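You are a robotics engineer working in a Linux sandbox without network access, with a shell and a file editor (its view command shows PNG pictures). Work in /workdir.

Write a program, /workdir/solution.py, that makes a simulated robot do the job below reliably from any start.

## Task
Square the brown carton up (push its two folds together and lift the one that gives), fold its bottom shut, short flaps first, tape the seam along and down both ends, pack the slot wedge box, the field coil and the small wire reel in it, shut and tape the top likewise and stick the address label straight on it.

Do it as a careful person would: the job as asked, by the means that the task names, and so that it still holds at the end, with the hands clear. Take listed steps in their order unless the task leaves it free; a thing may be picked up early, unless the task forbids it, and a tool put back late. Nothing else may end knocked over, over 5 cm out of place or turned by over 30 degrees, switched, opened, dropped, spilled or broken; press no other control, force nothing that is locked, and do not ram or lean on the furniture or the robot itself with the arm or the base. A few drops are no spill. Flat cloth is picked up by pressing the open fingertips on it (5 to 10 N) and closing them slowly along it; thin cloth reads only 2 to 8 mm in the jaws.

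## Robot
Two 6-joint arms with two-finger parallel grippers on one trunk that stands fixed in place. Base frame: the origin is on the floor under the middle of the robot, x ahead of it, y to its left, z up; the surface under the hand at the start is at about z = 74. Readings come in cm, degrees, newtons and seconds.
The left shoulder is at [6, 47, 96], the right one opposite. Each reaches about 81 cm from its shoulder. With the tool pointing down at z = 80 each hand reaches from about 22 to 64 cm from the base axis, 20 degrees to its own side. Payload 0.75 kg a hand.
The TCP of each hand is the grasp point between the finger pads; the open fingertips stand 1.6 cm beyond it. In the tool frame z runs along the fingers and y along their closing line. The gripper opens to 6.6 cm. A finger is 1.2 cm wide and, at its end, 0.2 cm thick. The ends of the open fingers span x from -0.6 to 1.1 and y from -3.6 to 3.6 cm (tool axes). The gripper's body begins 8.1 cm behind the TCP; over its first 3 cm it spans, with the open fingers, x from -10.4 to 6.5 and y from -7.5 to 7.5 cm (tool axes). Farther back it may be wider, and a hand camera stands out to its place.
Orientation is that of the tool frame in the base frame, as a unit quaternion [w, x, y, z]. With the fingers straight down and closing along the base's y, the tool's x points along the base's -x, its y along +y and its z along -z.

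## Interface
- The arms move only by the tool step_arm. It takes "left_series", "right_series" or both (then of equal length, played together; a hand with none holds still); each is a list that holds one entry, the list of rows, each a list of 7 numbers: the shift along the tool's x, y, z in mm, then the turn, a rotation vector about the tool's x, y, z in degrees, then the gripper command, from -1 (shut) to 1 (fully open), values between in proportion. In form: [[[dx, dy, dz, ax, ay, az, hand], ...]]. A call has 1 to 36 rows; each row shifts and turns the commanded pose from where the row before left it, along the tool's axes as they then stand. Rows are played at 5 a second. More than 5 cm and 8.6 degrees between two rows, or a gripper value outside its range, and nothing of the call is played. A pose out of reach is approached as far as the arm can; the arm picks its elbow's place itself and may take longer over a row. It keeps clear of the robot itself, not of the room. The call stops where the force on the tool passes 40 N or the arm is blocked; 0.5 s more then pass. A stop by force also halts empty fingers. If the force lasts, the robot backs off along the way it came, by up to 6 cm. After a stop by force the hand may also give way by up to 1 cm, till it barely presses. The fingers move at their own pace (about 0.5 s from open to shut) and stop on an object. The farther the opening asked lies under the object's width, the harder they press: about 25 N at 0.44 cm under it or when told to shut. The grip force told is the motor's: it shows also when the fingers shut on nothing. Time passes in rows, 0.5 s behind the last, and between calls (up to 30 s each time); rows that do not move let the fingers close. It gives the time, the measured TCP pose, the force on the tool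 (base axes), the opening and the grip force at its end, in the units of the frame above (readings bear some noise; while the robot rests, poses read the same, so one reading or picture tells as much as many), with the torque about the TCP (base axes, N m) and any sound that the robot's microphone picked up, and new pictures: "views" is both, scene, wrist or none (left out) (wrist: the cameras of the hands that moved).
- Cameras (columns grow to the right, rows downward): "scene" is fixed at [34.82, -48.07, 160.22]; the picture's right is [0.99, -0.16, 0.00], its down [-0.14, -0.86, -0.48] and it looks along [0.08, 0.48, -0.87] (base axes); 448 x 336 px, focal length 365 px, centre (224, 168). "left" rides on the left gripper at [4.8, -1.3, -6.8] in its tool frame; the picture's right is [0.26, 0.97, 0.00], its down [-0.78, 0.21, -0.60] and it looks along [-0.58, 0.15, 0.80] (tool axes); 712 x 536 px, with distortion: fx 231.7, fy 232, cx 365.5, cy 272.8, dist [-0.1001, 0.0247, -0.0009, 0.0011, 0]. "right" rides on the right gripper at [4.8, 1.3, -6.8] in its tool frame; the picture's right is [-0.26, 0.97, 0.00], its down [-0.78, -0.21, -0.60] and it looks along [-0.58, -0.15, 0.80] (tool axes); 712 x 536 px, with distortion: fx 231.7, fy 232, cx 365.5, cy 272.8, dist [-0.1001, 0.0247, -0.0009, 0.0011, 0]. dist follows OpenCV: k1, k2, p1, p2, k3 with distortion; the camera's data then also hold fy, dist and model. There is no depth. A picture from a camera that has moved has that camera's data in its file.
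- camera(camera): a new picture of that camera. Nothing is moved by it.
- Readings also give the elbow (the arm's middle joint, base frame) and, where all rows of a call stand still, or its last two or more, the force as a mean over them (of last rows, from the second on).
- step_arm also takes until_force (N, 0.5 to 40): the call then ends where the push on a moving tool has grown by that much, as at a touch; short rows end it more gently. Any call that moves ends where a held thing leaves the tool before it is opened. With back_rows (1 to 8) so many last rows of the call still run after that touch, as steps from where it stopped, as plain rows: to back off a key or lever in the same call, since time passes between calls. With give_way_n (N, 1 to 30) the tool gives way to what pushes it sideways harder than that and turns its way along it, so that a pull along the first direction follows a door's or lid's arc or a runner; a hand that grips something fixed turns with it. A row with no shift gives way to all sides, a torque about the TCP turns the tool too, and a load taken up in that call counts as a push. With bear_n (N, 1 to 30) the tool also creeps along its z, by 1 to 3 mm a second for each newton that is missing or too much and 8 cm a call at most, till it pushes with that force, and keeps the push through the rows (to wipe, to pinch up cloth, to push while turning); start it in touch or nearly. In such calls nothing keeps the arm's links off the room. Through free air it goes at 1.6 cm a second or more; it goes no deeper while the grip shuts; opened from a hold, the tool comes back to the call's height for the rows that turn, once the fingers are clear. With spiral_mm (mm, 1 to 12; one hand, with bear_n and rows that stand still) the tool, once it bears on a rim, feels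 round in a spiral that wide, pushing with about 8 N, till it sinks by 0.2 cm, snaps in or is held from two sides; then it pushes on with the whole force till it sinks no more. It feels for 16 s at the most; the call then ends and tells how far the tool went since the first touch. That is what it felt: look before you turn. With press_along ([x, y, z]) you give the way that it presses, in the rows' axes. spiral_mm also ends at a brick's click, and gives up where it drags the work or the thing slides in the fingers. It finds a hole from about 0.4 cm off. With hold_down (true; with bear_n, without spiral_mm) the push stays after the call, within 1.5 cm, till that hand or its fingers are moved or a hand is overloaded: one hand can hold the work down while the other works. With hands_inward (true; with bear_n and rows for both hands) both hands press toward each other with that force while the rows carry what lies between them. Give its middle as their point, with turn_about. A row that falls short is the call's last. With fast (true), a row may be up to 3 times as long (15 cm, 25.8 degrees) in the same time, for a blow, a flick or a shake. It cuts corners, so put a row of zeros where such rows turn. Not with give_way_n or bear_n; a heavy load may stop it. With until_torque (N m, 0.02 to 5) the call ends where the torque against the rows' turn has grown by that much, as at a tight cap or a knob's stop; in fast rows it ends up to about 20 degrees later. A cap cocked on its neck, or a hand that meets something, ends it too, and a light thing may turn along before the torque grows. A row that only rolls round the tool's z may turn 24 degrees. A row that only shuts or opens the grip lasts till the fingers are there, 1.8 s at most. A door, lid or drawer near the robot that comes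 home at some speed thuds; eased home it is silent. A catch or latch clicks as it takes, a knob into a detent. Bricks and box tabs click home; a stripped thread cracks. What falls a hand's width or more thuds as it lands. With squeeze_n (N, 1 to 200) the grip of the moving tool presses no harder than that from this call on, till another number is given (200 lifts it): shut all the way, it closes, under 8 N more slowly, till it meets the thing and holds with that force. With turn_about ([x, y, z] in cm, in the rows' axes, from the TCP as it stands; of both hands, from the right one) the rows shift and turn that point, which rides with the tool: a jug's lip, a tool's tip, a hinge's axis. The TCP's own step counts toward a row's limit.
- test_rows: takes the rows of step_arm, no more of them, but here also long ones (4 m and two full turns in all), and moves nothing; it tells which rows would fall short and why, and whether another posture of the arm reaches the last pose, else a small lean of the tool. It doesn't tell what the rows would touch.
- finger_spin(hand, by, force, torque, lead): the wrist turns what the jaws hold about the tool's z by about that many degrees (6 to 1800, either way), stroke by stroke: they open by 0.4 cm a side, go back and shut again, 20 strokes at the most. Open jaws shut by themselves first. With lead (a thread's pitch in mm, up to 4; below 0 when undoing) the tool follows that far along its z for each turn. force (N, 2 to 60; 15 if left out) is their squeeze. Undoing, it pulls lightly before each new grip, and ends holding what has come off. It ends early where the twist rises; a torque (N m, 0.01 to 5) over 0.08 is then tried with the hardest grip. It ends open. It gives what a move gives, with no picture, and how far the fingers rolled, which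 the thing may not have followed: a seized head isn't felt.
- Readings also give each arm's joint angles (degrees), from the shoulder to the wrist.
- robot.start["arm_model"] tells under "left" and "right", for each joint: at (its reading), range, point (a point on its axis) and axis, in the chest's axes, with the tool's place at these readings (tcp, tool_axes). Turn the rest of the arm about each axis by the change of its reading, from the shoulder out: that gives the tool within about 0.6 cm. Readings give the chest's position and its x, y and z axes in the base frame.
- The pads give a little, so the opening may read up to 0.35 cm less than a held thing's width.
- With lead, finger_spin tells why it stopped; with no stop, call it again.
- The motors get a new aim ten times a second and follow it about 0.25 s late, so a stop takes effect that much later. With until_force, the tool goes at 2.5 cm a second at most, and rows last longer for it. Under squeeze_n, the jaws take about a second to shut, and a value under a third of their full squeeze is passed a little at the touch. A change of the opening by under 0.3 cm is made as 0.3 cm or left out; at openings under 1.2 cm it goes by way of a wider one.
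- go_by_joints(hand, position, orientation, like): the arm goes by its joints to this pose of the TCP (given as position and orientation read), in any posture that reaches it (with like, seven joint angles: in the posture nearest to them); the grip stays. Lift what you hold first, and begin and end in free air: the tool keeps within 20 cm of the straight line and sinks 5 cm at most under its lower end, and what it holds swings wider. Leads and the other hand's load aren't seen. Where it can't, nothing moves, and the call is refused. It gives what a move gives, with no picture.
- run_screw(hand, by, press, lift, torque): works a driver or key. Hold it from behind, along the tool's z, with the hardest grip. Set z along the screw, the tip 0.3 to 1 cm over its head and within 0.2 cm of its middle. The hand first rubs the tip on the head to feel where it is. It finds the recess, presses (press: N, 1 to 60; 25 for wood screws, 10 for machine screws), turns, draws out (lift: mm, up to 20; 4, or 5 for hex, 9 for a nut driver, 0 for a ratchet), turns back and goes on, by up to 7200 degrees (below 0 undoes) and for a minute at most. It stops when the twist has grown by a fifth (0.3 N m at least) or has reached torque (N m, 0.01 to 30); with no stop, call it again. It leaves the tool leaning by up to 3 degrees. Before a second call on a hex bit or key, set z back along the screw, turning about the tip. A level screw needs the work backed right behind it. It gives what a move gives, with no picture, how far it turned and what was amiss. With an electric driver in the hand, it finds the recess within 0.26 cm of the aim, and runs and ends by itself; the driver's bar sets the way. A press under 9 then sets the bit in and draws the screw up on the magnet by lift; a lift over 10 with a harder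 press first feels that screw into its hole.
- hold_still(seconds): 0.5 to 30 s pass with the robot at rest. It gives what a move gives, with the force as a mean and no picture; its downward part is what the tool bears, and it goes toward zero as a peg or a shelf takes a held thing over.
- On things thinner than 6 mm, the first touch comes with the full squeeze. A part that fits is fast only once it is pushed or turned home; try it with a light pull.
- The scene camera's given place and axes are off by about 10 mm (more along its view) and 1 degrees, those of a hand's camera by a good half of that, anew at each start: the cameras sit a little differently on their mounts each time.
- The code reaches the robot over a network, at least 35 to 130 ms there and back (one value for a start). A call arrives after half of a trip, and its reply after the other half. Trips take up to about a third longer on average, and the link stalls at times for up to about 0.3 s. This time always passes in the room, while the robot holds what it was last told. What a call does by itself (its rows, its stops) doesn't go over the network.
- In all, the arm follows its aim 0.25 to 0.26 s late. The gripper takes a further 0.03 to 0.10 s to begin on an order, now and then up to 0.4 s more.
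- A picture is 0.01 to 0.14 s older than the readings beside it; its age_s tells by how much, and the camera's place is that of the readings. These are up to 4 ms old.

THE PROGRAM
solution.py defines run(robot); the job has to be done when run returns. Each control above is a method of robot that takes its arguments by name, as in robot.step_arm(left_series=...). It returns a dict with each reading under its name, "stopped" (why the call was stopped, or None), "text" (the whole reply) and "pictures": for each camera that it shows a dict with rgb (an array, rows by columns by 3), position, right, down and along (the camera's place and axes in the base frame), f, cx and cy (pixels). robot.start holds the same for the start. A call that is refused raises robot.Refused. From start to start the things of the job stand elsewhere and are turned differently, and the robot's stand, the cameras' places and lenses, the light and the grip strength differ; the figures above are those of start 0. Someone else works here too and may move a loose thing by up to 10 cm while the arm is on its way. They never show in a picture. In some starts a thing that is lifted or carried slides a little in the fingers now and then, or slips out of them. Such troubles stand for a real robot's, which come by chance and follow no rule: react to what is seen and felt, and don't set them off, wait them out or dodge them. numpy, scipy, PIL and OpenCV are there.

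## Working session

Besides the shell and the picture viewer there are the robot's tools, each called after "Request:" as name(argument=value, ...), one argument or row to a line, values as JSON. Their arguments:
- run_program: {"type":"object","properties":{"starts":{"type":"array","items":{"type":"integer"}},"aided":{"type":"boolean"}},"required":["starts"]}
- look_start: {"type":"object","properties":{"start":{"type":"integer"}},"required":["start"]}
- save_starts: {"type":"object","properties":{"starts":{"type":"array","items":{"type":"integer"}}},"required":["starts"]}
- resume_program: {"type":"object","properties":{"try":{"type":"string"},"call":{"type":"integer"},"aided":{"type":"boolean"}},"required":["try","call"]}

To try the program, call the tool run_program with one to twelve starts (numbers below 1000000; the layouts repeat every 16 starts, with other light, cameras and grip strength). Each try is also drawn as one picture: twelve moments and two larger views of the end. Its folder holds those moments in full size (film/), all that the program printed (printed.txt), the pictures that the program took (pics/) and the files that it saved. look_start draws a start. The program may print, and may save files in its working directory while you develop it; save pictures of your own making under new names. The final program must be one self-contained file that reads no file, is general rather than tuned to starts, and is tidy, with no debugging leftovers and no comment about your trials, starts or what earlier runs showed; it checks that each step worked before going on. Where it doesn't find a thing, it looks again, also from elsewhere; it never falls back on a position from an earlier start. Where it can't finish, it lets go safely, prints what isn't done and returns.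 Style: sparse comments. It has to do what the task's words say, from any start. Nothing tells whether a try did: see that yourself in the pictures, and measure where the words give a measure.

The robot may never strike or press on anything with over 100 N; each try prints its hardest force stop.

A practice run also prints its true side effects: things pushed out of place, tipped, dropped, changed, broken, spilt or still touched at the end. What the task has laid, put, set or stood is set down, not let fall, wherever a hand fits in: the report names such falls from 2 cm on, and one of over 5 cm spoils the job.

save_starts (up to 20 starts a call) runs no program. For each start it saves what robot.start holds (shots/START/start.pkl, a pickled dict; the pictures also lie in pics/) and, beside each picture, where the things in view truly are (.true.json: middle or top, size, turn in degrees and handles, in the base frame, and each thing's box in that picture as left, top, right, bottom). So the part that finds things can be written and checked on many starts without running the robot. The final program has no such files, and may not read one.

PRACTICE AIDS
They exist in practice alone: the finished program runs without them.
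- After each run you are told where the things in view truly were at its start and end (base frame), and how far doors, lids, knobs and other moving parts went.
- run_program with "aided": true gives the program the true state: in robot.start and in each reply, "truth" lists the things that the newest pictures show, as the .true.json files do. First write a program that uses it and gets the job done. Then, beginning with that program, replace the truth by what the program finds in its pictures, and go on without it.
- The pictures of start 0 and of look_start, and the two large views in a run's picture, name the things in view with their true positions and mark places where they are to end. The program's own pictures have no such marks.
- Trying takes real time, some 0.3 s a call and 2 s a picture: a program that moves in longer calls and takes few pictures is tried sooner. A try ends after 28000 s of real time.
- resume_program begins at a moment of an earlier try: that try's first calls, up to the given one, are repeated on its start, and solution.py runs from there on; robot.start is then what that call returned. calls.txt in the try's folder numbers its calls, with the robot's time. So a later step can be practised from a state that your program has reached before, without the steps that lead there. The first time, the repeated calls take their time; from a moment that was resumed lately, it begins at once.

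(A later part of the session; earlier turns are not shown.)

```bash
cd /workdir && cat core.py
```

```text
import numpy as np
import cv2
from scipy.spatial.transform import Rotation

HANDS = ("left", "right")
X, Y, Z = np.eye(3)
DOWN = np.diag([-1.0, 1.0, -1.0])


class Failed(Exception):
    pass


# ---------------------------------------------------------------- geometry

def vec(*a):
    return np.array(a, float)


def unit(v):
    v = np.asarray(v, float)
    return v / np.linalg.norm(v)


def rot(axis, degrees):
    return Rotation.from_rotvec(unit(axis) * degrees, degrees=True).as_matrix()


def rotvec(R):
    return Rotation.from_matrix(R).as_rotvec(degrees=True)


def from_rotvec(v):
    return Rotation.from_rotvec(v, degrees=True).as_matrix()


def heading(v):
    return np.degrees(np.arctan2(v[1], v[0]))


def wrap(a, period=360.0):
    return (a + period / 2) % period - period / 2


def tool(z, y):
    """Tool axes with the fingers along z, closing as nearly as possible along y."""
    z = unit(z)
    y = unit(y - z * np.dot(y, z))
    return np.column_stack([np.cross(y, z), y, z])


class Pose:
    """A place and axes; for a hand also the force it is to push with there."""

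    def __init__(self, p=(0, 0, 0), R=np.eye(3), push=(0, 0, 0)):
        self.p, self.R, self.push = np.array(p, float), np.array(R, float), np.array(push, float)

    def pushing(self, force):
        return Pose(self.p, self.R, force)

    def __matmul__(self, o):
        if isinstance(o, Pose):
            return Pose(self.p + self.R @ o.p, self.R @ o.R)
        return self.p + np.asarray(o, float) @ self.R.T

    def __add__(self, shift):
        return Pose(self.p + shift, self.R, self.push)

    def __sub__(self, shift):
        return Pose(self.p - shift, self.R, self.push)

    def inv(self):
        return Pose(-self.R.T @ self.p, self.R.T)

    def back(self, cm):
        return self + self.R[:, 2] * -cm

    def turned(self, axis, degrees, about=None):
        about = self.p if about is None else about
        Q = rot(axis, degrees)
        return Pose(about + Q @ (self.p - about), Q @ self.R, self.push)

    def toward(self, o, t):
        return Pose(self.p + t * (o.p - self.p), self.R @ from_rotvec(t * rotvec(self.R.T @ o.R)),
                    self.push + t * (o.push - self.push))

    def gap(self, o):
        return np.linalg.norm(o.p - self.p), np.linalg.norm(rotvec(self.R.T @ o.R))


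# ---------------------------------------------------------------- arms

UPPER, UPPER_BEND, FORE, HAND_LEN = 30.59, 11.2, 30.0, 20.0
LIMITS = np.array([[-175, 175], [-104, 70], [2, 178], [-175, 175], [-105, 126], [-175, 175]], float)


def side(hand):
    return 1 if hand == "left" else -1


def shoulder(hand):
    return vec(6, 47 * side(hand), 96)


def joints_for(hand, pose, near=None):
    """Joint angles that reach the pose: those next to `near`, else with the wrist bent the usual way."""
    s = -side(hand)
    w = pose.p - HAND_LEN * pose.R[:, 2] - shoulder(hand)
    d = np.linalg.norm(w)
    if d > UPPER + FORE - 0.05:
        return None
    az = heading(w)
    slope = np.degrees(np.arctan2(np.hypot(w[0], w[1]), w[2]))
    a = np.degrees(np.arccos(np.clip((UPPER ** 2 + d * d - FORE ** 2) / (2 * UPPER * d), -1, 1)))
    b = np.degrees(np.arccos(np.clip((FORE ** 2 + d * d - UPPER ** 2) / (2 * FORE * d), -1, 1)))
    q2 = slope - a - UPPER_BEND
    M = (rot(Z, az) @ rot(Y, slope + b)).T @ pose.R
    bend = np.degrees(np.arccos(np.clip(M[2, 2], -1, 1)))
    r1, r2 = heading(M[:, 2]), np.degrees(np.arctan2(M[2, 1], -M[2, 0]))
    both = [vec(s * az, q2, slope + b - q2, wrap(s * r1 + k), m * bend, wrap(s * r2 + k))
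            for k, m in ((0, 1), (180, -1))]
    if near is None:
        return both[0]
    for q in both:
        q[[3, 5]] = near[[3, 5]] + wrap(q[[3, 5]] - near[[3, 5]])
    return min(both, key=lambda q: np.abs(q - near)[3:].sum())


def arm_frames(hand, q):
    """Tool pose, and each joint's axis and a point on it."""
    s = -side(hand)
    R1 = rot(Z, s * q[0])
    elbow = shoulder(hand) + UPPER * (R1 @ rot(Y, q[1] + UPPER_BEND))[:, 2]
    R3 = R1 @ rot(Y, q[1] + q[2])
    wrist = elbow + FORE * R3[:, 2]
    R5 = R3 @ rot(Z, s * q[3]) @ rot(Y, q[4])
    axes = np.array([s * Z, R1[:, 1], R1[:, 1], s * R3[:, 2], R5[:, 1], s * R5[:, 2]])
    points = np.array([shoulder(hand), shoulder(hand), elbow, wrist, wrist, wrist])
    return Pose(wrist + HAND_LEN * R5[:, 2], R5 @ rot(Z, s * q[5])), axes, points


def joint_room(q):
    return -99.0 if q is None else float(np.minimum(q - LIMITS[:, 0], LIMITS[:, 1] - q).min())


def swing(hand, q0, goal):
    """Poses from the joints q0 to the goal: the TCP goes straight while the wrist joints turn evenly."""
    q1 = joints_for(hand, goal)
    if joint_room(q1) < 0:
        raise Failed(f"the {hand} hand cannot reach {np.round(goal.p)}")
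    p0, way = arm_frames(hand, q0)[0].p, []
    for t in np.linspace(0, 1, 13)[1:-1]:
        q = q0 + t * (q1 - q0)
        for _ in range(6):
            pose, axes, points = arm_frames(hand, q)
            J = np.radians(np.cross(axes[:3], pose.p - points[:3]).T)
            q[:3] += np.linalg.solve(J.T @ J + 0.003 * np.eye(3), J.T @ (p0 + t * (goal.p - p0) - pose.p))
            q[2] = max(q[2], 22)
        way.append(arm_frames(hand, q)[0])
    return way + [goal]


def grip_for(width):
    return float(np.clip(width / 3.3 - 1, -1, 1))


TIP = vec(0, 0, 1.6)
STICTION = vec(0.17, 0.62, 0.45, 0.17, 0.15, 0.13)
SAG = vec(0, 0.020, 0.023, 0.04, 0.035, 0.03)
GIVE = vec(0.787, 0.2, 0.2, 0.743, 0.35, 1.5) / 100


def command_for(hand, q, drift, push=(0, 0, 0), load=None):
    """The pose to ask for so that the soft joints, moving the ways in `drift`, come to rest at q."""
    pose, axes, points = arm_frames(hand, q)
    lever = np.einsum("ij,ij->i", axes, np.cross(pose @ vec(-1.5, 0, -11) - points, -Z))
    torque = np.einsum("ij,ij->i", axes, np.cross(pose @ (TIP if load is None else load[2]) - points, push))
    if load is not None:
        torque += np.einsum("ij,ij->i", axes, np.cross(pose @ load[1] - points, load[0] * Z))
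    return arm_frames(hand, q + STICTION * drift - SAG * lever + GIVE * torque)[0]


class Rig:
    """Turns wanted poses (aim) into rows, making up for the joints' sag and friction."""

    def __init__(self, robot):
        self.robot = robot
        self.last = robot.start
        self.grip = {h: 1.0 for h in HANDS}
        self.drift = {h: np.zeros(6) for h in HANDS}
        self.load = {h: None for h in HANDS}
        self.aim = {h: self.at(h) for h in HANDS}
        self.asked = {h: command_for(h, self.joints(h), 0) for h in HANDS}

    def at(self, hand):
        w, x, y, z = self.last[hand + "_orientation"]
        return Pose(self.last[hand + "_position"], Rotation.from_quat([x, y, z, w]).as_matrix())

    def joints(self, hand):
        return np.delete(np.array(self.last[hand + "_joint angles"], float), 2)

    def width(self, hand):
        return self.last[hand + "_gripper_width"]

    def force(self, hand):
        return np.array(self.last[hand + "_wrist_force"], float)

    def lag(self, hand):
        return self.aim[hand].p - self.at(hand).p

    def call(self, name, **kw):
        self.last = getattr(self.robot, name)(**kw)
        return self.last

    def move(self, speed=12.0, spin=32.0, rest=0, **kw):
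        """Play waypoints (left=..., right=...): each a Pose, a grip value or (Pose, grip)."""
        ways = {h: kw.pop(h) for h in HANDS if h in kw}
        ways = {h: w if isinstance(w, list) else [w] for h, w in ways.items() if w is not None}
        now = {h: (self.aim[h], self.grip[h]) for h in ways}
        steps = {h: [] for h in ways}
        for i in range(max(map(len, ways.values()))):
            goal, n = {}, 1
            for h, w in ways.items():
                item = w[min(i, len(w) - 1)]
                if isinstance(item, Pose):
                    item = (item, now[h][1])
                elif not isinstance(item, tuple):
                    item = (now[h][0], item)
                goal[h] = item
                cm, deg = now[h][0].gap(item[0])
                newtons = np.linalg.norm(item[0].push - now[h][0].push)
                n = max(n, int(np.ceil(max(cm * 5 / speed, deg * 5 / spin, newtons / 5) - 1e-6)))
            for h in ways:
                steps[h] += [(now[h][0].toward(goal[h][0], (k + 1) / n), goal[h][1]) for k in range(n)]
            now = goal
        rows = {h: self.compensate(h, steps[h] + [now[h]] * rest) for h in ways}
        total = len(next(iter(rows.values())))
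        size = int(np.ceil(total / np.ceil(total / 36)))
        for i in range(0, total, size):
            if not self.play({h: r[i:i + size] for h, r in rows.items()}, **kw):
                return False
        return True

    def compensate(self, hand, steps):
        q = joints_for(hand, self.aim[hand], self.joints(hand))
        q = self.joints(hand) if q is None else q
        drift, asked, out = self.drift[hand], self.asked[hand], []
        for pose, grip in steps:
            new = joints_for(hand, pose, q)
            if joint_room(new) < 0:
                raise Failed(f"the {hand} hand cannot reach {np.round(pose.p)}")
            drift = np.clip(drift + (new - q) / 0.12, -1, 1)
            q, want = new, command_for(hand, new, drift, pose.push, self.load[hand])
            cm, deg = asked.gap(want)
            asked = asked.toward(want, 1 / max(1, cm / 4.95, deg / 8.5))
            out.append((asked, grip, pose, drift))
        return out

    def play(self, rows, **kw):
        for h, chunk in rows.items():
            poses = [self.asked[h]] + [row[0] for row in chunk]
            shifts = [a.inv() @ b for a, b in zip(poses, poses[1:])]
            kw[h + "_series"] = [[[float(v) for v in (*(10 * d.p), *rotvec(d.R), row[1])]
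                                  for d, row in zip(shifts, chunk)]]
        reply = self.call("step_arm", views="none", **kw)
        cut = bool(reply["stopped"]) or "commanded pose" in reply["text"] or "out of reach" in reply["text"]
        for h, chunk in rows.items():
            self.asked[h], self.grip[h], self.aim[h], self.drift[h] = chunk[-1]
            if cut:
                self.aim[h] = self.at(h)
                self.asked[h] = command_for(h, self.joints(h), self.drift[h], load=self.load[h])
        return not cut

    def learn(self, *hands, gain=0.8):
        """In free air: take what is left of the error into the idea of the commanded pose."""
        for h in hands:
            q = joints_for(h, self.at(h), self.joints(h))
            if q is not None:
                self.asked[h] = self.asked[h].toward(command_for(h, q, self.drift[h], load=self.load[h]), gain)
                self.aim[h] = self.at(h)

    def go(self, tol=None, **kw):
        """A move through free air; with tol, repeated until the readings are that near the goal."""
        hands = [h for h in HANDS if kw.get(h) is not None]
        done = self.move(**kw)
        goals = {h: self.aim[h] for h in hands}
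        self.learn(*hands)
        for _ in range(3 if tol and done else 0):
            off = {h: g for h, g in goals.items()
                   if self.at(h).gap(g)[0] > tol or self.at(h).gap(g)[1] > 5 * tol}
            if not off:
                break
            self.move(**off)
            self.learn(*off)
        return done

    def travel(self, grip=None, **kw):
        """A free move that may turn the hands far."""
        for h in HANDS:
            if kw.get(h) is not None:
                way = swing(h, joints_for(h, self.aim[h], self.joints(h)), kw[h])
                kw[h] = [(pose, self.grip[h] if grip is None else grip) for pose in way]
        return self.go(**{"speed": 20, "spin": 38, **kw})

    def picture(self, camera):
        return View(self.robot.camera(camera=camera)["pictures"][camera])


# ---------------------------------------------------------------- cameras

class View:
    """One picture with its lens and place."""

    def __init__(self, pic):
        self.rgb = np.asarray(pic["rgb"])
        U, _, V = np.linalg.svd(np.column_stack([pic["right"], pic["down"], pic["along"]]))
        self.pose = Pose(pic["position"], U @ V)
        self.K = np.array([[pic["f"], 0, pic["cx"]], [0, pic.get("fy", pic["f"]), pic["cy"]], [0, 0, 1.0]])
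        self.dist = np.array(pic.get("dist", np.zeros(5)), float)

    def project(self, points):
        c = self.pose.inv() @ points
        depth = np.maximum(c[..., 2], 1e-3)
        x, y = c[..., 0] / depth, c[..., 1] / depth
        k1, k2, p1, p2, k3 = self.dist
        r = np.minimum(x * x + y * y, 9.0)
        s = 1 + r * (k1 + r * (k2 + r * k3))
        xd = x * s + 2 * p1 * x * y + p2 * (r + 2 * x * x)
        yd = y * s + p1 * (r + 2 * y * y) + 2 * p2 * x * y
        return np.stack([self.K[0, 2] + self.K[0, 0] * xd, self.K[1, 2] + self.K[1, 1] * yd], -1)

    def rays(self, pixels):
        pixels = np.asarray(pixels, float)
        xy = cv2.undistortPointsIter(pixels.reshape(-1, 1, 2), self.K, self.dist, None, None,
                                     (cv2.TERM_CRITERIA_COUNT, 25, 0)).reshape(-1, 2)
        d = np.column_stack([xy, np.ones(len(xy))]) @ self.pose.R.T
        return (d / np.linalg.norm(d, axis=1, keepdims=True)).reshape(pixels.shape[:-1] + (3,))

    def on_level(self, pixels, z):
        d = self.rays(pixels)
        return self.pose.p + d * ((z - self.pose.p[2]) / d[..., 2:])

    def sample(self, points, image=None):
        uv = np.clip(self.project(points), -1e4, 1e4).astype(np.float32)
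        return cv2.remap(self.rgb if image is None else image, uv[..., 0], uv[..., 1], cv2.INTER_LINEAR)
```

```bash
cd /workdir && cat vis.py && cat lib.py
```

```text
from core import *

TABLE = 74.0


def ramp(v, lo, hi):
    return np.clip((v - lo) / (hi - lo), 0, 1).astype(np.float32)


def tones(rgb):
    """Per pixel: warmth (red over blue), greenness and lightness, all logarithmic."""
    L = np.log(cv2.GaussianBlur(rgb.astype(np.float32), (0, 0), 0.7) + 6)
    return np.dstack([L[..., 0] - L[..., 2], L[..., 1] - (L[..., 0] + L[..., 2]) / 2, L.mean(2)])


def table_tone(view):
    grid = np.stack(np.meshgrid(np.arange(24, 60, 0.5), np.arange(-55, 55, 0.5), [TABLE]), -1)[:, :, 0]
    s = view.sample(grid, tones(view.rgb)).reshape(-1, 3)
    s = s[(s[:, 2] > np.log(75)) & (np.abs(s[:, 0] - 0.1) < 0.22)]
    tone = np.median(s, 0)
    for spread in (0.1, 0.05, 0.05):
        tone = np.median(s[np.linalg.norm(s[:, :2] - tone[:2], axis=1) < spread], 0)
    return tone


COLOURS = {
    "card": lambda w, g, l: ramp(w, 0.12, 0.28) * ramp(g, -0.16, -0.1),
    "orange": lambda w, g, l: ramp(w, 0.55, 0.7) * ramp(g, -0.16, -0.1),
    "blue": lambda w, g, l: ramp(-w, 0.45, 0.7) * ramp(-g, -0.12, -0.06),
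    "teal": lambda w, g, l: ramp(-w, 0.35, 0.6) * ramp(g, 0.06, 0.12),
    "white": lambda w, g, l: ramp(l, 0.12, 0.28) * ramp(-w, -0.08, -0.02),
    "hidden": lambda w, g, l: (((l < -0.75) & (w < 0.17) & (w > -0.4))
                               | ((l < -0.35) & (w < -0.07) & (w > -0.25))).astype(np.float32),
}


class Shot(View):
    """A view whose colours are taken against the table's and whose place a fit may correct."""

    def __init__(self, pic, white, pivot, slip, doubt):
        super().__init__(pic)
        self.told, self.maps = self.pose, {}
        self.pivot = self.pose.p if pivot is None else pivot
        self.tone = tones(self.rgb) - (table_tone(self) if white is None else white)
        self.expected, self.doubt = np.array(slip, float), np.array(doubt, float)
        self.correct(self.expected)

    def correct(self, slip):
        self.slip, Q = np.array(slip, float), from_rotvec(slip[3:])
        self.pose = Pose(self.pivot + slip[:3] + Q @ (self.told.p - self.pivot), Q @ self.told.R)

    def map(self, name):
        if name not in self.maps:
            self.maps[name] = COLOURS[name](*np.moveaxis(self.tone, 2, 0))
        return self.maps[name]

    def read(self, name, pixels, outside=0.0):
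        uv = np.clip(pixels, -1e4, 1e4).astype(np.float32)
        return cv2.remap(self.map(name), uv[..., 0], uv[..., 1], cv2.INTER_LINEAR, borderValue=outside)


class Outline:
    """Points along the border that some faces of one colour have in a view."""

    def __init__(self, shot, faces, step):
        corners = np.concatenate(faces)
        a = np.arange(len(corners))
        starts = np.cumsum([0] + [len(f) for f in faces])
        b = np.concatenate([np.roll(a[i:j], -1) for i, j in zip(starts, starts[1:])])
        count = np.ceil(np.linalg.norm(corners[a] - corners[b], axis=1) / step + 1e-6).astype(int)
        self.a, self.b = np.repeat(a, count), np.repeat(b, count)
        self.t = np.concatenate([(np.arange(n) + 0.5) / n for n in count])[:, None]
        rim = shot.project(self.points(faces, self.t - 0.5 / np.repeat(count, count)[:, None]))
        mask = np.zeros(shot.rgb.shape[:2], np.uint8)
        for i, j in zip(starts, starts[1:]):
            ring = rim[(self.a >= i) & (self.a < j)]
            cv2.fillPoly(mask, [np.int32(np.clip(ring, -3000, 3000) * 8)], 255, shift=3)
        points = self.points(faces)
        uv = shot.project(points)
        along = shot.project(self.points(faces, self.t + 0.01)) - uv
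        normal = along[:, ::-1] * (1, -1) / (np.linalg.norm(along, axis=1, keepdims=True) + 1e-9)
        probe = np.float32(np.clip(uv[:, None] + normal[:, None] * vec(-2.5, 2.5)[:, None], -1e4, 1e4))
        one, other = cv2.remap(mask, probe[..., 0], probe[..., 1], cv2.INTER_NEAREST).T > 0
        depth = (shot.pose.inv() @ points)[:, 2]
        keep = (one != other) & (depth > 2) & np.all((uv > 5) & (uv < vec(*mask.shape[::-1]) - 6), 1)
        self.normal = (normal * np.where(one, 1, -1)[:, None])[keep]
        self.a, self.b, self.t, self.uv = self.a[keep], self.b[keep], self.t[keep], uv[keep]
        self.scale = shot.K[0, 0] / np.linalg.norm(points[keep] - shot.pose.p, axis=1)

    def points(self, faces, t=None):
        corners, t = np.concatenate(faces), self.t if t is None else t
        return corners[self.a] * (1 - t) + corners[self.b] * t

    def match(self, shot, colour, reach, hidden):
        """Pixels from each point to the colour's edge, whether one was found, and whether it could be seen."""
        w, most = 3, int(min(60, reach * self.scale.max())) + 2
        line = self.uv[:, None] + self.normal[:, None] * np.arange(-most - w + 0.5, most + w + 3)[:, None]
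        total = np.pad(np.cumsum(shot.read(colour, line), 1), ((0, 0), (1, 0)))
        blind = np.pad(np.cumsum(shot.read(hidden, line, 1.0), 1), ((0, 0), (1, 0)))
        at = np.arange(w, 2 * most + w + 1)
        off = (at - most - w) / (reach * self.scale[:, None] + 2)
        step = (2 * total[:, at] - total[:, at - w] - total[:, at + w]) / w
        step[(blind[:, at + w + 3] - blind[:, at] > 2.5) | (np.abs(off) > 1)] = 0
        rows, best = np.arange(len(line)), np.argmax(step - 0.3 * off ** 2, 1)
        shift = best - most - w + total[rows, best + 2 * w] - total[rows, best]
        found = step[rows, best] > 0.5
        return shift, found, found | (blind[:, most + 2 * w + 3] - blind[:, most] < 2.5)


def search(shot, model, values, radius, turns):
    """The place (values[:3]: x, y, turn) within radius where the model's outline fits the view best."""
    cell = max(0.7, radius / 13)
    grid = np.stack(np.meshgrid(*[np.arange(-radius, radius + 0.01, cell)] * 2, [0]), -1).reshape(-1, 3)
    best = (-np.inf, values)
    for turn in turns:
        tried = values + np.eye(len(values))[2] * turn
        score, count = -0.02 * np.linalg.norm(grid, axis=1) ** 2 / radius, 0
        for faces, colour, hidden in model(tried):
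            line = Outline(shot, faces, 1.6)
            if len(line.t):
                uv = shot.project(line.points(faces) + grid[:, None])
                gap = line.normal * (0.9 * cell * line.scale[:, None] + 1)
                clear = 1 - np.maximum(shot.read(hidden, uv - gap, 1.0), shot.read(hidden, uv + gap, 1.0))
                score = score + (clear * (shot.read(colour, uv - gap) - shot.read(colour, uv + gap) - 0.2)).sum(1)
                count += len(line.t)
        if count and score.max() > best[0]:
            best = (score.max(), tried + np.pad(grid[score.argmax(), :2], (0, len(values) - 2)))
    return best[1]


def refine(shots, model, values, expected, doubt, reaches=(2.5, 2, 1.5, 1.2, 0.8, 0.6, 0.5)):
    """Fit the model's values and each view's slip to the edges. Gives the values and, per view, how well they fit."""
    values, n = np.array(values, float), len(values)
    free = np.flatnonzero(doubt)
    for reach in reaches:
        parts = model(values)
        nudged = [model(values + 0.05 * np.eye(n)[i]) for i in free]
        weight = 1 / np.concatenate([np.array(doubt)[free]] + [s.doubt for s in shots])
        rows, misses, grades = [], [], []
        for k, shot in enumerate(shots):
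            good = visible = 0
            for j, (faces, colour, hidden) in enumerate(parts):
                line = Outline(shot, faces, 0.7)
                if not len(line.t):
                    continue
                shift, found, seen = line.match(shot, colour, reach, hidden)
                across = lambda points: ((shot.project(points) - line.uv) * line.normal).sum(1) / 0.05
                J, points, slip = np.zeros((len(shift), len(weight))), line.points(faces), shot.slip
                for i, other in enumerate(nudged):
                    J[:, i] = across(line.points(other[j][0]))
                for i in range(6):
                    shot.correct(slip + 0.05 * np.eye(6)[i])
                    J[:, len(free) + 6 * k + i] = across(points)
                shot.correct(slip)
                noise = 0.25 * line.scale + 1.2
                rows.append((J / noise[:, None])[found])
                misses.append((shift / noise)[found])
                good, visible = good + (found & (np.abs(shift) < 1.3 * noise)).sum(), visible + seen.sum()
            grades.append((good, good / max(visible, 1)))
        if not rows:
            break
        J, miss, step = np.vstack(rows), np.concatenate(misses), np.zeros(len(weight))
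        pull = np.concatenate([(expected - values)[free]] + [s.expected - s.slip for s in shots])
        for soft in (3 * reach, 1.5 * reach, reach, reach):
            trust = 1 / (1 + ((miss - J @ step) / soft) ** 2)
            step = np.linalg.solve(J.T @ (J * trust[:, None]) + np.diag(weight ** 2),
                                   J.T @ (miss * trust) + weight ** 2 * pull)
        values[free] += step[:len(free)]
        for k, shot in enumerate(shots):
            shot.correct(shot.slip + step[len(free) + 6 * k:][:6])
    return values, grades


# ---------------------------------------------------------------- shapes

LONG, WIDE, HIGH, SHORT_FLAP, LONG_FLAP = 10.65, 7.65, 5.1, 6.8, 7.55


def placed(values, z=0.0):
    return Pose((values[0], values[1], z), rot(Z, values[2]))


def cuboid(lo, hi):
    c = np.array([[x, y, z] for x in (lo[0], hi[0]) for y in (lo[1], hi[1]) for z in (lo[2], hi[2])])
    return [c[list(i)] for i in ((0, 1, 3, 2), (4, 5, 7, 6), (0, 1, 5, 4), (2, 3, 7, 6), (0, 2, 6, 4), (1, 3, 7, 5))]


def tube(skew, upper, lower):
    """Faces of the carton about its middle: x along it, z through it. Flaps (+x, +y, -x, -y): degrees inward."""
    s = np.radians(skew)
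    long, wide = vec(LONG + 0.15, 0, 0), (WIDE + 0.15) * vec(np.sin(s), np.cos(s), 0)
    ring = [long - wide, long + wide, wide - long, -long - wide]
    faces = []
    for i in range(4):
        a, b = ring[i], ring[(i + 1) % 4]
        faces.append(np.array([a - HIGH * Z, b - HIGH * Z, b + HIGH * Z, a + HIGH * Z]))
        along = unit(b - a)
        a, b = a + 0.35 * along, b - 0.35 * along
        for up, angles in ((Z, upper), (-Z, lower)):
            t = np.radians(angles[i])
            out = (LONG_FLAP if i % 2 else SHORT_FLAP) * (np.cos(t) * up + np.sin(t) * np.cross(Z, along))
            faces.append(np.array([a, b, b + out, a + out]) + HIGH * up)
    return faces


def flat_carton(v):
    frame = placed(v)
    return [([frame @ f for f in cuboid((-18.15, -12.6, TABLE + 0.3), (18.15, 12.6, TABLE + 0.7))], "card", "hidden")]


def lying_carton(v, lower=0):
    """Values: x, y, turn (90: its length runs along y), skew. The end toward the robot is open."""
    frame = placed(v, TABLE + 0.1 + (WIDE + 0.15) * np.cos(np.radians(v[3]))) @ Pose(R=rot(X, -90))
    return [([frame @ f for f in tube(-v[3], [0] * 4, [lower] * 4)], "card", "hidden")]


def standing_carton(v, lower=0):
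    """Values: x, y, turn, skew and the four upper flaps."""
    frame = placed(v, TABLE + HIGH + (0.15 if lower else LONG_FLAP + 0.05))
    return [([frame @ f for f in tube(v[3], v[4:8], [lower] * 4)], "card", "hidden")]


def align(shot, model, values, radius, turns):
    """Shift the view so that the model, left where it is, lies on what the view shows."""
    seen = search(shot, model, values, radius, turns)
    move = placed(values) @ placed(seen).inv()
    pose = move @ shot.pose
    Q = pose.R @ shot.told.R.T
    shot.correct(np.r_[pose.p - shot.pivot - Q @ (shot.told.p - shot.pivot), rotvec(Q)])
from dev import *
def tipat(p,R,off=(0,0,1.6)): return Pose(p-R@vec(*off),R)
def flat(spy):
    t=spy.truth['brown carton']; c=vec(*t['centre']); c[2]=74; return Pose(c,rot(Z,t['yaw']))
def pointing(z,cam):
    z=unit(z); return tool(z,np.cross(z,cam))
def clamp(c,yaw,lean,out,F=0,incl=45):
    """c middle between the fingertips; long axis e = y turned by yaw; lean<0: hands toward the robot"""
    Q=rot(Z,yaw)@rot(Y,lean); e=Q[:,1]; d=-Q[:,2]; a=np.radians(incl)
    return {h:tipat(c+side(h)*(10.8+out)*e,pointing(-side(h)*e*np.cos(a)+d*np.sin(a),-d)).pushing(-side(h)*F*e) for h in HANDS}
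def both(*steps): return {h:[s[h] for s in steps] for h in HANDS}
def qs(h,P,near=None):
    q=joints_for(h,P,near); return None if q is None else np.round(q)
def pinch2(c,yaw,roll,depth=1.3,beta=35,up=2.0,half=10.35):
    """c = middle of the tube; roll 0 = lying, bottom toward the robot; 90 = bottom up"""
    Q=Pose(c,rot(Z,yaw)@rot(Y,roll)); R=pointing(rot(Y,beta)@X,-Z)
    return {h:Q@Pose((-12.2+depth,side(h)*half,up),R) for h in HANDS}
ROLLER=vec(14.15,-5.05,0)
def gun_grip(gamma,at=-7.0,cam=1):
    """tool pose in the gun frame (a nose, b, c up)"""
    z=rot(Y,-gamma)@-Z
    return Pose((at,-1.67,0),pointing(z,-cam*X))
def gun_pose(p,e,tilt):
    """gun frame with the roller centre at p, travelling along e, handle tilted forward"""
    a=-(Z*np.cos(np.radians(tilt))+e*np.sin(np.radians(tilt))); c=np.cross(Z,e); R=np.column_stack([a,np.cross(c,a),c])
    return Pose(p-R@ROLLER,R)
def frame(c,phi):
    """box frame: x = travel e, y = toward the right hand (-n), z up"""
    return Pose(c,rot(Z,phi))
def box_now(spy):
    T=spy.truth; l,r=vec(*T['left wall']['centre']),vec(*T['right wall']['centre']); c=(l+r)/2; c[2]=0
    return frame(c,heading(l-r)%360)
def hand_R(h,lean_e=0,lean_n=0,across=True,flip=False):
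    """in the box frame: hand leaning toward +x by lean_e, toward its own side by lean_n"""
    R=tool(-Z,(-Y if across else side(h)*-X)*(-1 if flip else 1))
    return rot(X,side(h)*lean_n)@rot(Y,lean_e)@R
DRY='dry' in sys.argv[0]
def gunsay(g,spy,B=None):
    t=spy.fresh.get('blue tape gun')
    if t is None: print('   gun unseen'); return
    print('   gun',{k:t[k] for k in ('centre','yaw','tilt','handles') if k in t}, err(g,'right'), g.last['right_wrist_torque'])
    if B is not None:
        G=g.at('right')@GRIP.inv(); print('   read: centre',f1(G.p),'handle',f1(G@vec(-9.4,-1.67,0)),'roller in box',f1(B.inv()@(G@ROLLER)))
GRIP=gun_grip(45,-6,-1)
def true_roller(g,spy):
    t=spy.fresh.get('blue tape gun')
    if t is None: return None
    G=g.at('right')@GRIP.inv(); c=vec(*t['centre']); a=G.R@vec(-9.4,-1.67,0); b=vec(*t['handles'][0])-c
    w=np.cross(unit(a),unit(b)); R=from_rotvec(np.degrees(w))@G.R
    return c+R@ROLLER
def gunsay(g,spy,B):
    p=true_roller(g,spy); G=g.at('right')@GRIP.inv()
    print('      roller read',f1(B.inv()@(G@ROLLER)),'true',p is not None and f1(B.inv()@p),np.round(g.joints('right')),np.array(g.last['right_wrist_torque'])*10)
CAM={'left':Pose((4.8,-1.3,-6.8),np.column_stack([unit((.26,.97,0)),unit((-.78,.21,-.6)),unit((-.58,.15,.8))])),
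     'right':Pose((4.8,1.3,-6.8),np.column_stack([unit((-.26,.97,0)),unit((-.78,-.21,-.6)),unit((-.58,-.15,.8))]))}
def seeing(h,eye,target,up=Z,off=8):
    """tool pose with the camera at eye looking at target, camera side toward up"""
    d=unit(vec(*target)-vec(*eye)); y=unit(np.cross(d,up)); x=np.cross(y,d)
    R=np.column_stack([x,y,d])@rot(Y,off)
    return Pose(vec(*eye)-R@CAM[h].p,R)
def margin(h,P):
    d=60.59-np.linalg.norm(P.p-20*P.R[:,2]-shoulder(h)); q=joints_for(h,P)
    if q is None: return d
    return min(d,joint_room(q)/4,(q[4]-10)/3,(q[1]+15)/3)
def arc(B,h,top,ang,r=5.2,out=0,e=0,lean=35):
    a=np.radians(ang); F=4*min(1,ang/30)+(3 if ang>85 else 0)
    n=vec(0,side(h)*np.cos(a),-np.sin(a)); p=vec(e,-side(h)*(7.4-r*np.sin(a)),top-.2+r*np.cos(a))-(.6+out)*n
    return (B@tipat(p,hand_R(h,0,lean,across=False,flip=h=='left'))).pushing(B.R@n*F)
def gunat(B,x,z,tilt,y=0): return gun_pose(B@vec(x,y,z),B.R[:,0],tilt)@GRIP
GUNLOAD=(4.5,GRIP.inv()@vec(2,0,0),GRIP.inv()@ROLLER)
```

```bash
cd /workdir && for f in e040 e041 e058 e059 e060 e061 e062 e068; do echo "#### $f"; cat $f.py; done
```

```text
#### e040
from lib import *
def run(robot):
    g,spy=begin(robot,('021','b')); top=91.9
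    B=box_now(spy); print(B.p,heading(B.R[:,0]))
    def pin(B,z): return {h:B@Pose((side(h)*4,-side(h)*7.4,z),hand_R(h,side(h)*15,0)) for h in HANDS}
    g.go(**{h:Pose((*g.aim[h].p[:2],max(g.aim[h].p[2],103)),g.aim[h].R) for h in HANDS})
    g.travel(grip=.2,**pin(B,103.5)); g.go(tol=.3,**pin(B,97.8),speed=7)
    g.move(left=-1.,right=-1.,rest=3)
    T=frame((35.5,-4,0),147)
    g.move(speed=8,spin=20,**both(pin(B,98.8),*[pin(B.toward(T,t),98.8) for t in (.33,.66,1)],pin(T,97.8)))
    g.move(left=.2,right=.2,rest=2); g.go(**pin(T,104)); look(g)
    ck(g,'a')
    B=T if DRY else box_now(spy); print(B.p,heading(B.R[:,0]))
    def S(e,z,w=6.6,lean=0,F=0):
        return {h:((B@tipat(vec(side(h)*(e+w/2),0,top+z),hand_R(h,0,lean,across=False,flip=h=='left'))).pushing(B.R@vec(-side(h)*F,0,-F)),grip_for(w)) for h in HANDS}
    def SA(a,r=4.9):
        t=np.radians(a); return S(10.15-r*np.sin(t)+.9*np.cos(t),-.4+r*np.cos(t)+.3*np.sin(t),lean=8*max(0,1-a/60),F=1.5*min(1,a/20))
    g.travel(grip=1.,**{h:p[0] for h,p in S(12.6,8.5,lean=14).items()})
    g.go(tol=.3,**S(12.6,4.5,lean=8))
    for a in (20,45,70,95):
        g.move(speed=7,**both(SA(a-12),SA(a))); look(g)
    g.move(speed=6,**S(5.3,-3.6)); look(g)
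    for w,e in ((4,7.2),(2.3,8.6),(1.0,9.7)): g.move(speed=4,**S(e,-3.6,w),rest=1)
    look(g)
    g.move(**S(5.3,-3.4),rest=1); g.go(**S(5.5,8.5)); look(g)
    ck(g,'b')
    B=T if DRY else box_now(spy); print(B.p,heading(B.R[:,0]))
    def W(z): return B@tipat(vec(0,-2.2,top+z),hand_R('left',5+1.5*max(z,0),8+max(z,0),across=False,flip=True))
    h='right'
    g.travel(right=arc(B,h,top,0,out=2.5)+5*Z)
    g.travel(left=W(9))
    g.go(right=arc(B,h,top,0,out=2.5),left=W(4),tol=.4)
    g.move(left=W(-2.2),speed=6); look(g)
    for a in (20,45,70,97):
        g.move(speed=7,right=[arc(B,h,top,a-12),arc(B,h,top,a)]); look(g); print('     ',f1(B.R.T@g.lag('left')),f1(B.R.T@g.lag('right')))
    h='left'
    g.go(left=W(9)); look(g); g.go(left=arc(B,h,top,0,out=2.5,lean=30)+5*Z); g.go(left=arc(B,h,top,0,out=2.5,lean=30))
    for a in (20,45,70,92):
        g.move(speed=7,left=[arc(B,h,top,a-12,lean=30),arc(B,h,top,a,lean=30)]); look(g); print('     ',f1(B.R.T@g.lag('left')),f1(B.R.T@g.lag('right')))
    g.go(speed=8,**{h:[arc(B,h,top,70,out=.5),arc(B,h,top,45,out=2.5).pushing(0*Z)] for h in HANDS}); look(g)
    g.go(**{h:g.aim[h]+vec(0,side(h)*5,4) for h in HANDS}); look(g)
    ck(g,'c')
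#### e041
from lib import *
def run(robot):
    g,spy=begin(robot,('040','b')); top=91.9
    B=box_now(spy); print(B.p,heading(B.R[:,0]))
    def A(a,**k): return {h:arc(B,h,top,a,lean=32,**k) for h in HANDS}
    g.travel(**{h:p+5*Z for h,p in A(0,out=2.5).items()})
    g.go(tol=.3,**A(0,out=2.))
    for a in (20,45,70,97):
        g.move(speed=7,**both(A(a-12),A(a))); look(g); print('     ',f1(B.R.T@g.lag('left')),f1(B.R.T@g.lag('right')))
    g.go(speed=8,**both(A(70,out=.5),{h:p.pushing(0*Z) for h,p in A(45,out=2.5).items()})); look(g)
    g.go(**{h:g.aim[h]+vec(0,side(h)*5,4) for h in HANDS}); look(g)
    ck(g,'a')
    B=box_now(spy); print(B.p,heading(B.R[:,0]))
    P=Pose((56.9,-39.2,76.9),rot(Z,92))@GRIP
    g.travel(right=P.back(8)+4*Z,grip=.5); g.go(right=P.back(3),tol=.3); look(g,'right'); g.go(right=P,speed=5,tol=.3); look(g,'right')
    g.move(right=-1.,rest=3); g.load['right']=(4.5,GRIP.inv()@vec(2,0,0))
    g.move(right=P+8*Z,speed=6); g.go(right=P+20*Z); look(g,'scene'); gunsay(g,spy,B)
    ck(g,'b')
    g.travel(right=gunat(B,-18,top+4,0),speed=14); look(g,'scene','left'); gunsay(g,spy,B)
    ck(g,'c')
#### e058
from lib import *
import lib
def clamp(*a):
    return {h:Pose(p.p,p.R@rot(Z,side(h)*90),p.push) for h,p in (('left',lib.clamp(*a,incl=56)['left']),('right',lib.clamp(*a,incl=50)['right']))}
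def run(robot):
    g,spy=begin(robot,('051','a')); top=91.9
    B=box_now(spy); c=B@vec(0,3.2,86.5); yaw=heading(B.R[:,0])-90
    def say():
        g.picture('scene'); print('   ',[(k[:5],t['centre']) for k,t in spy.fresh.items() if 'wall' in k],spy.angles())
    L=-45
    g.go(left=g.aim['left']+B.R@vec(14,0,2))
    g.travel(grip=-1.,**{h:p+7*Z for h,p in clamp(c,yaw,L,5).items()}); g.go(tol=.3,**clamp(c,yaw,L,3))
    g.move(speed=3,**clamp(c,yaw,L,.9,8),rest=1); say()
    T=vec(44,1,0)
    def at(t,up=1.2):
        a=np.radians(90*t); p=c+t*(T-c); p[2]=74+up+10.6*np.sin(a)+12.5*np.cos(a)
        return clamp(p,yaw*(1-t**1.5),L+90*t,.9-.7*t,8+3*t)
    g.move(speed=8,spin=20,**at(0)); say()
    for t in (.25,.5,.75,1):
        g.move(speed=8,spin=20,**both(at(t-.125),at(t))); say()
    g.move(speed=5,**at(1,-.3)); say()
    T[2]=84.6
    g.move(speed=5,**clamp(T,0,L+90,2.5)); g.go(**{h:p+9*Z for h,p in clamp(T,0,L+90,5).items()}); say()
    ck(g,'c')
#### e059
from lib import *
def run(robot):
    g,spy=begin(robot,('058','c')); top=84.4
    B=box_now(spy); c=vec(*B.p[:2],81.8); yaw=heading(B.R[:,0])-90
    def say():
        g.picture('scene'); print('   ',[(k[:5],t['centre']) for k,t in spy.fresh.items() if 'wall' in k][:2],spy.angles())
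    def P(c,yaw,roll,d=1.3): return pinch2(c,yaw,roll,d,half=10.6)
    g.go(**{h:g.aim[h]+8*Z for h in HANDS})
    g.travel(grip=.4,**{h:p+10*Z for h,p in P(c,yaw,0,-3).items()}); g.go(tol=.3,**P(c,yaw,0,-3)); g.go(speed=6,**P(c,yaw,0)); g.move(left=-1.,right=-1.,rest=3); say()
    T=vec(36.5,0,79.3)
    def at(t,up=1.5):
        a=np.radians(90*t); p=c+t*(T-c); p[2]=74+up+7.8*np.cos(a)+5.3*np.sin(a); return P(p,yaw*(1-t),90*t)
    g.move(speed=8,spin=25,**both(at(0),*[at(t) for t in (.2,.4,.6,.8,1)],at(1,0))); say()
    g.move(left=.4,right=.4,rest=2); g.go(**{h:g.aim[h].turned(Y,-20)+6*Z for h in HANDS}); say()
    ck(g,'a')
    B=frame((*T[:2],0),90) if DRY else box_now(spy); print(B.p,heading(B.R[:,0]))
    def pin(B,z,n=7.65): return {h:B@Pose((side(h)*4,-side(h)*n,top+z),hand_R(h,side(h)*15,0)) for h in HANDS}
    g.travel(grip=.2,**pin(B,11.5)); g.go(tol=.3,**pin(B,5.9),speed=7)
    g.move(left=-1.,right=-1.,rest=3)
    T=frame((35.5,-4,0),147)
    g.move(speed=8,spin=20,**both(pin(B,6.9),*[pin(B.toward(T,t),6.9) for t in (.33,.66,1)],pin(T,5.9)))
    say(); ck(g,'b')
    def out(a,w=3.,r=4.5):
        t=np.radians(a); return {h:(p,grip_for(w)) for h,p in pin(T,r*np.cos(t)+1.55,7.5+r*np.sin(t)+w/2).items()}
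    g.move(**{h:grip_for(3.) for h in HANDS},rest=1)
    g.move(speed=6,**both(*[out(a,3+3.6*a/75) for a in (0,15,30,45,60,75)])); say()
    g.move(speed=6,**both(*[out(a,6.6) for a in (55,35,20)])); g.go(**{h:g.aim[h]+8*Z for h in HANDS}); say()
    ck(g,'c')
#### e060
from lib import *
def run(robot):
    g,spy=begin(robot,('059','b')); top=84.4
    g.move(left=.2,right=.2,rest=2); g.go(**{h:g.aim[h]+7*Z for h in HANDS}); look(g)
    B=box_now(spy); B=frame(B.p,heading(B.R[:,0])); print(B.p,heading(B.R[:,0]))
    def S(e,z,w=6.6,lean=0,F=0):
        return {h:((B@tipat(vec(side(h)*(e+w/2),0,top+z),hand_R(h,0,lean,across=False,flip=h=='left'))).pushing(B.R@vec(-side(h)*F,0,-F)),grip_for(w)) for h in HANDS}
    def SA(a,r=4.9):
        t=np.radians(a); return S(10.15-r*np.sin(t)+.9*np.cos(t),-.4+r*np.cos(t)+.3*np.sin(t),lean=8*max(0,1-a/60),F=1.5*min(1,a/20))
    g.travel(grip=1.,**{h:p[0] for h,p in S(13,10,lean=14).items()})
    g.go(tol=.3,**S(13,4.5,lean=8))
    for a in (20,45,70,95):
        g.move(speed=7,**both(SA(a-12),SA(a))); look(g)
    g.move(speed=6,**S(5.3,-3.6)); look(g)
    for w,e in ((4,7.2),(2.3,8.6),(1.0,9.7)): g.move(speed=4,**S(e,-3.6,w),rest=1)
    look(g)
    g.move(**S(5.3,-3.4),rest=1); g.go(**S(5.5,8.5)); look(g)
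    ck(g,'b')
    B=box_now(spy); print(B.p,heading(B.R[:,0]))
    def A(a,**k): return {h:arc(B,h,top,a,lean=32,**k) for h in HANDS}
    g.travel(**{h:p+5*Z for h,p in A(0,out=2.5).items()})
    g.go(tol=.3,**A(0,out=2.))
    for a in (20,45,70,97):
        g.move(speed=7,**both(A(a-12),A(a))); look(g); print('     ',f1(B.R.T@g.lag('left')),f1(B.R.T@g.lag('right')))
    g.go(speed=8,**both(A(70,out=.5),{h:p.pushing(0*Z) for h,p in A(45,out=2.5).items()})); look(g)
    g.go(**{h:g.aim[h]+vec(0,side(h)*5,4) for h in HANDS}); look(g)
    ck(g,'c')
#### e061
from lib import *
def run(robot):
    g,spy=begin(robot,('058','c')); top=84.4
    def say():
        g.picture('scene'); print('   ',spy.angles(),[(k[:5],t['centre'],t['tilt']) for k,t in spy.fresh.items() if k[:2] in('sl','fi','sm')])
    B=box_now(spy); c=vec(*B.p[:2],81.8); yaw=heading(B.R[:,0])-90
    def P(c,yaw,roll,d=1.3): return pinch2(c,yaw,roll,d,half=10.6,beta=32)
    g.go(**{h:g.aim[h]+8*Z for h in HANDS})
    g.travel(grip=.4,**{h:p+10*Z for h,p in P(c,yaw,0,-2.5).items()}); g.go(tol=.3,**P(c,yaw,0,-2.5)); g.go(speed=6,**P(c,yaw,0)); g.move(left=-1.,right=-1.,rest=3); say()
    T=vec(34,2,79.3)
    def at(t,up=1.5):
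        a=np.radians(90*t); p=c+t*(T-c); p[2]=74+up+7.8*np.cos(a)+5.3*np.sin(a); return P(p,yaw+t*(4-yaw),90*t)
    g.move(speed=8,spin=25,**both(at(0),*[at(t) for t in (.2,.4,.6,.8,1)],at(1,0))); say()
    g.move(left=.4,right=.4,rest=2); g.go(**{h:g.aim[h].turned(Y,-20)+6*Z for h in HANDS}); say()
    ck(g,'u'); B=frame((34,2,0),94) if DRY else box_now(spy); print(B.p,heading(B.R[:,0]))
    def S(n,z,F=0): return {h:(B@tipat(vec(side(h)*4,-side(h)*n,top+z),hand_R(h,side(h)*15,0))).pushing(B.R@vec(0,-side(h)*F,0)) for h in HANDS}
    g.travel(grip=-1.,**S(3.5,10)); g.go(tol=.4,**S(3.5,4.5)); g.move(speed=6,**both(S(7,4.5),S(10.6,4,3))); say()
    g.go(**both(S(6,4.8),S(6,11))); g.travel(right=Pose((35,-22,100),DOWN)); say()
    ck(g,'a')
    if not DRY: B=box_now(spy)
    print(B.p,heading(B.R[:,0]))
    T=dict(spy.truth); print([T[k] for k in ('slot wedge box','field coil','small wire reel')])
    for name,e,s,off,turn in (('slot wedge box',3.2,1,1.5,0),('field coil',-3,1,0,0),('small wire reel',-3,-1,0,0)):
        t=T[name]; c=vec(*t['centre']); hgt=t['size'][2]; cam=rot(Z,t['yaw']+180+turn)@X
        R=pointing(rot(np.cross(Z,cam),25)@-Z,cam)
        P=tipat(c-off*cam+Z*(hgt/2-1.8),R)
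        g.travel(left=P+16*Z,grip=1.); g.go(left=P+4*Z,tol=.4); look(g,'left'); g.go(left=P,speed=6); g.move(left=-1.,rest=3); g.go(left=P+20*Z); w=g.width('left')
        Rb=rot(Y,-12*np.sign(e))@rot(X,-25*s)@tool(-Z,s*X)
        Q=B@tipat(vec(e,-3*s,74.8+hgt-1.8+.5),Rb)
        g.travel(left=Q+18*Z); g.go(left=Q+17*Z,tol=.4); look(g,'left')
        g.move(left=Q+7*Z,speed=8); say(); g.move(left=Q,speed=6); say(); look(g,'left')
        g.move(left=grip_for(w+1.2),rest=2); g.go(left=Q+18*Z); say()
    ck(g,'b')
#### e062
from lib import *
def run(robot):
    g,spy=begin(robot,('060','c')); top=84.4
    B=box_now(spy); print(B.p,heading(B.R[:,0]))
    def Hd(z,F=0): return (B@tipat(vec(3,0,top+z),hand_R('left',35,0))).pushing(-F*Z)
    P=Pose((56.9,-39.2,76.9),rot(Z,92))@GRIP
    g.travel(right=P.back(8)+4*Z,grip=.5); g.go(right=P.back(3),tol=.3); g.go(right=P,speed=5,tol=.3)
    g.move(right=-1.,rest=3); g.load['right']=GUNLOAD
    g.move(right=P+8*Z,speed=6); g.go(right=P+20*Z)
    g.travel(left=Hd(9),grip=1.); g.move(left=[Hd(4,1),Hd(2,3),Hd(.5,8),Hd(0,14)],speed=6); look(g)
    g.travel(right=gunat(B,-18,top+4,0),speed=14); look(g,'scene','left'); gunsay(g,spy,B)
    ck(g,'a')
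    def G(x,z,t,fx=0,fz=0): return gunat(B,x,top+z,t,0).pushing(B.R@vec(fx,0,-fz))
    def tau(t): return np.dot(g.last['right_wrist_torque'],B.R[:,1])+.2+.25*np.sin(np.radians(t))
    def read(): return B.inv()@(g.at('right')@GUNLOAD[2])-top*Z
    def step(*P,cam='left',bear=None,t=45,**k):
        if bear is not None:
            R=g.aim['right'].toward(P[-1],.5).R; k.update(bear_n=float(np.linalg.norm(bear)),press_along=[float(v) for v in R.T@B.R@unit(bear)])
        g.move(right=list(P),speed=5,**k); g.picture(cam); gunsay(g,spy,B)
    def H(z,F=0,n=-4.8): return (B@tipat(vec(-1,n,top+z),hand_R('left',0,35,across=False,flip=True))).pushing(-F*Z)
    g.go(right=[G(-15,0,0),G(-14,-5.5,0)],tol=.4)
    step(G(-11.7,-5.5,0),G(-11.7,-5.5,0,7),G(-11.7,0,0,7))
    step(G(-11.5,2,0,4),G(-10.3,3,0,2),G(-8,2.8,0,1),G(-7.5,1.2,0,1,7))
    step(G(-4,1.2,5,0,7),bear=(0,0,-3))
    g.go(left=[g.aim['left'].pushing(0*Z),g.aim['left'].back(5).pushing(0*Z)])
    g.go(left=g.aim['left']+B.R@vec(0,-12,0))
    g.travel(left=H(4,n=-9))
    step(G(6,1.2,42,0,7),bear=(0,0,-2))
    g.go(left=H(3)); g.move(left=[H(0.3,3),H(0,14)],speed=6)
    step(G(10,1.2,45,0,7),bear=(0,0,-2))
    z0=read()[2]+tau(45)-1.2; print('z0',z0)
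    step(G(13.5,1.2,48,0,7))
    g.learn('right',gain=1)
    x=read()[0]-2.8
    g.go(right=G(x+2.8,z0-.3,56))
    step(G(x,z0-.3,56,-8),G(x,z0-4.6,56,-8),cam='scene')
    step(G(x,z0-4.6,38,-8),G(x,z0-4.6,28,-8))
    step(G(x+3,z0-4,35))
    g.go(right=[G(x+3,8,20),G(-5,12,0)+vec(0,-12,0)])
    g.go(left=[H(0),H(5,n=-9)]); g.travel(left=seeing('left',B@vec(21,-7,top+9),B@vec(10.5,0,top-1)))
    look(g,'left','scene')
    g.travel(right=P+16*Z,speed=14); g.go(right=P+4*Z,tol=.3); g.move(right=P+.2*Z,speed=5); g.move(right=.5,rest=2); g.load['right']=None
    g.go(right=[P.back(3),P.back(8)+8*Z]); look(g)
    ck(g,'b')
    t=spy.truth['address label']; print(t,spy.truth['label feeder'])
    c=vec(*t['centre'])
    g.travel(right=seeing('right',c+vec(-8,-10,7),c)); look(g,'right')
    g.travel(right=seeing('right',c+vec(-3,-3,12),c,up=X)); look(g,'right')
    ck(g,'c')
#### e068
from lib import *
def run(robot):
    g,spy=begin(robot,('066','b')); top=84.4
    B=box_now(spy); print(B.p,heading(B.R[:,0]))
    def say(c='right'): 
        g.picture('scene'); g.picture(c); t=spy.fresh.get('address label',{}); print('    ',[t.get(k) for k in ('centre','yaw','tilt','foot_top_z')],spy.fresh.get('right wall',{}).get('centre'))
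    def K(pitch,rel=4): return tipat(vec(-3.6,0,0),pointing(rot(Z,rel)@rot(Y,pitch)@X,-rot(Z,rel)@Y))
    T=B@Pose((1,3.8,top),rot(Z,180))
    def D(e,z,F=0): return (B@tipat(vec(e,3.8,top+z),hand_R('left',15,36,across=False,flip=True))).pushing(-F*Z)
    g.travel(left=D(-1.8,9),grip=grip_for(2.5)); g.go(left=D(-1.8,3),tol=.3); g.move(left=[D(-1.8,.3,3),D(-1.8,0,12)],speed=4); say('left'); ck(g,'a')
    g.move(right=(T@K(25)+.8*Z,grip_for(1.4)),rest=2); say()
    for d in (1,2.2,3.5): g.move(right=T@K(25+4*d)+.8*Z+B.R@vec(d,0,0),speed=3); say()
    g.go(right=T@K(45)+8*Z+B.R@vec(5,0,0)); say()
    g.travel(right=Pose((33,-28,100),DOWN))
    ck(g,'b')
    last=-1.8
    for e in (1.5,4):
        g.go(left=[D(last,2.5),D(e,2.5)]); g.move(left=[D(e,.3,3),D(e,0,9)],speed=5); last=e; say('left')
    g.go(left=D(e,8)); say('left')
    ck(g,'c')
```

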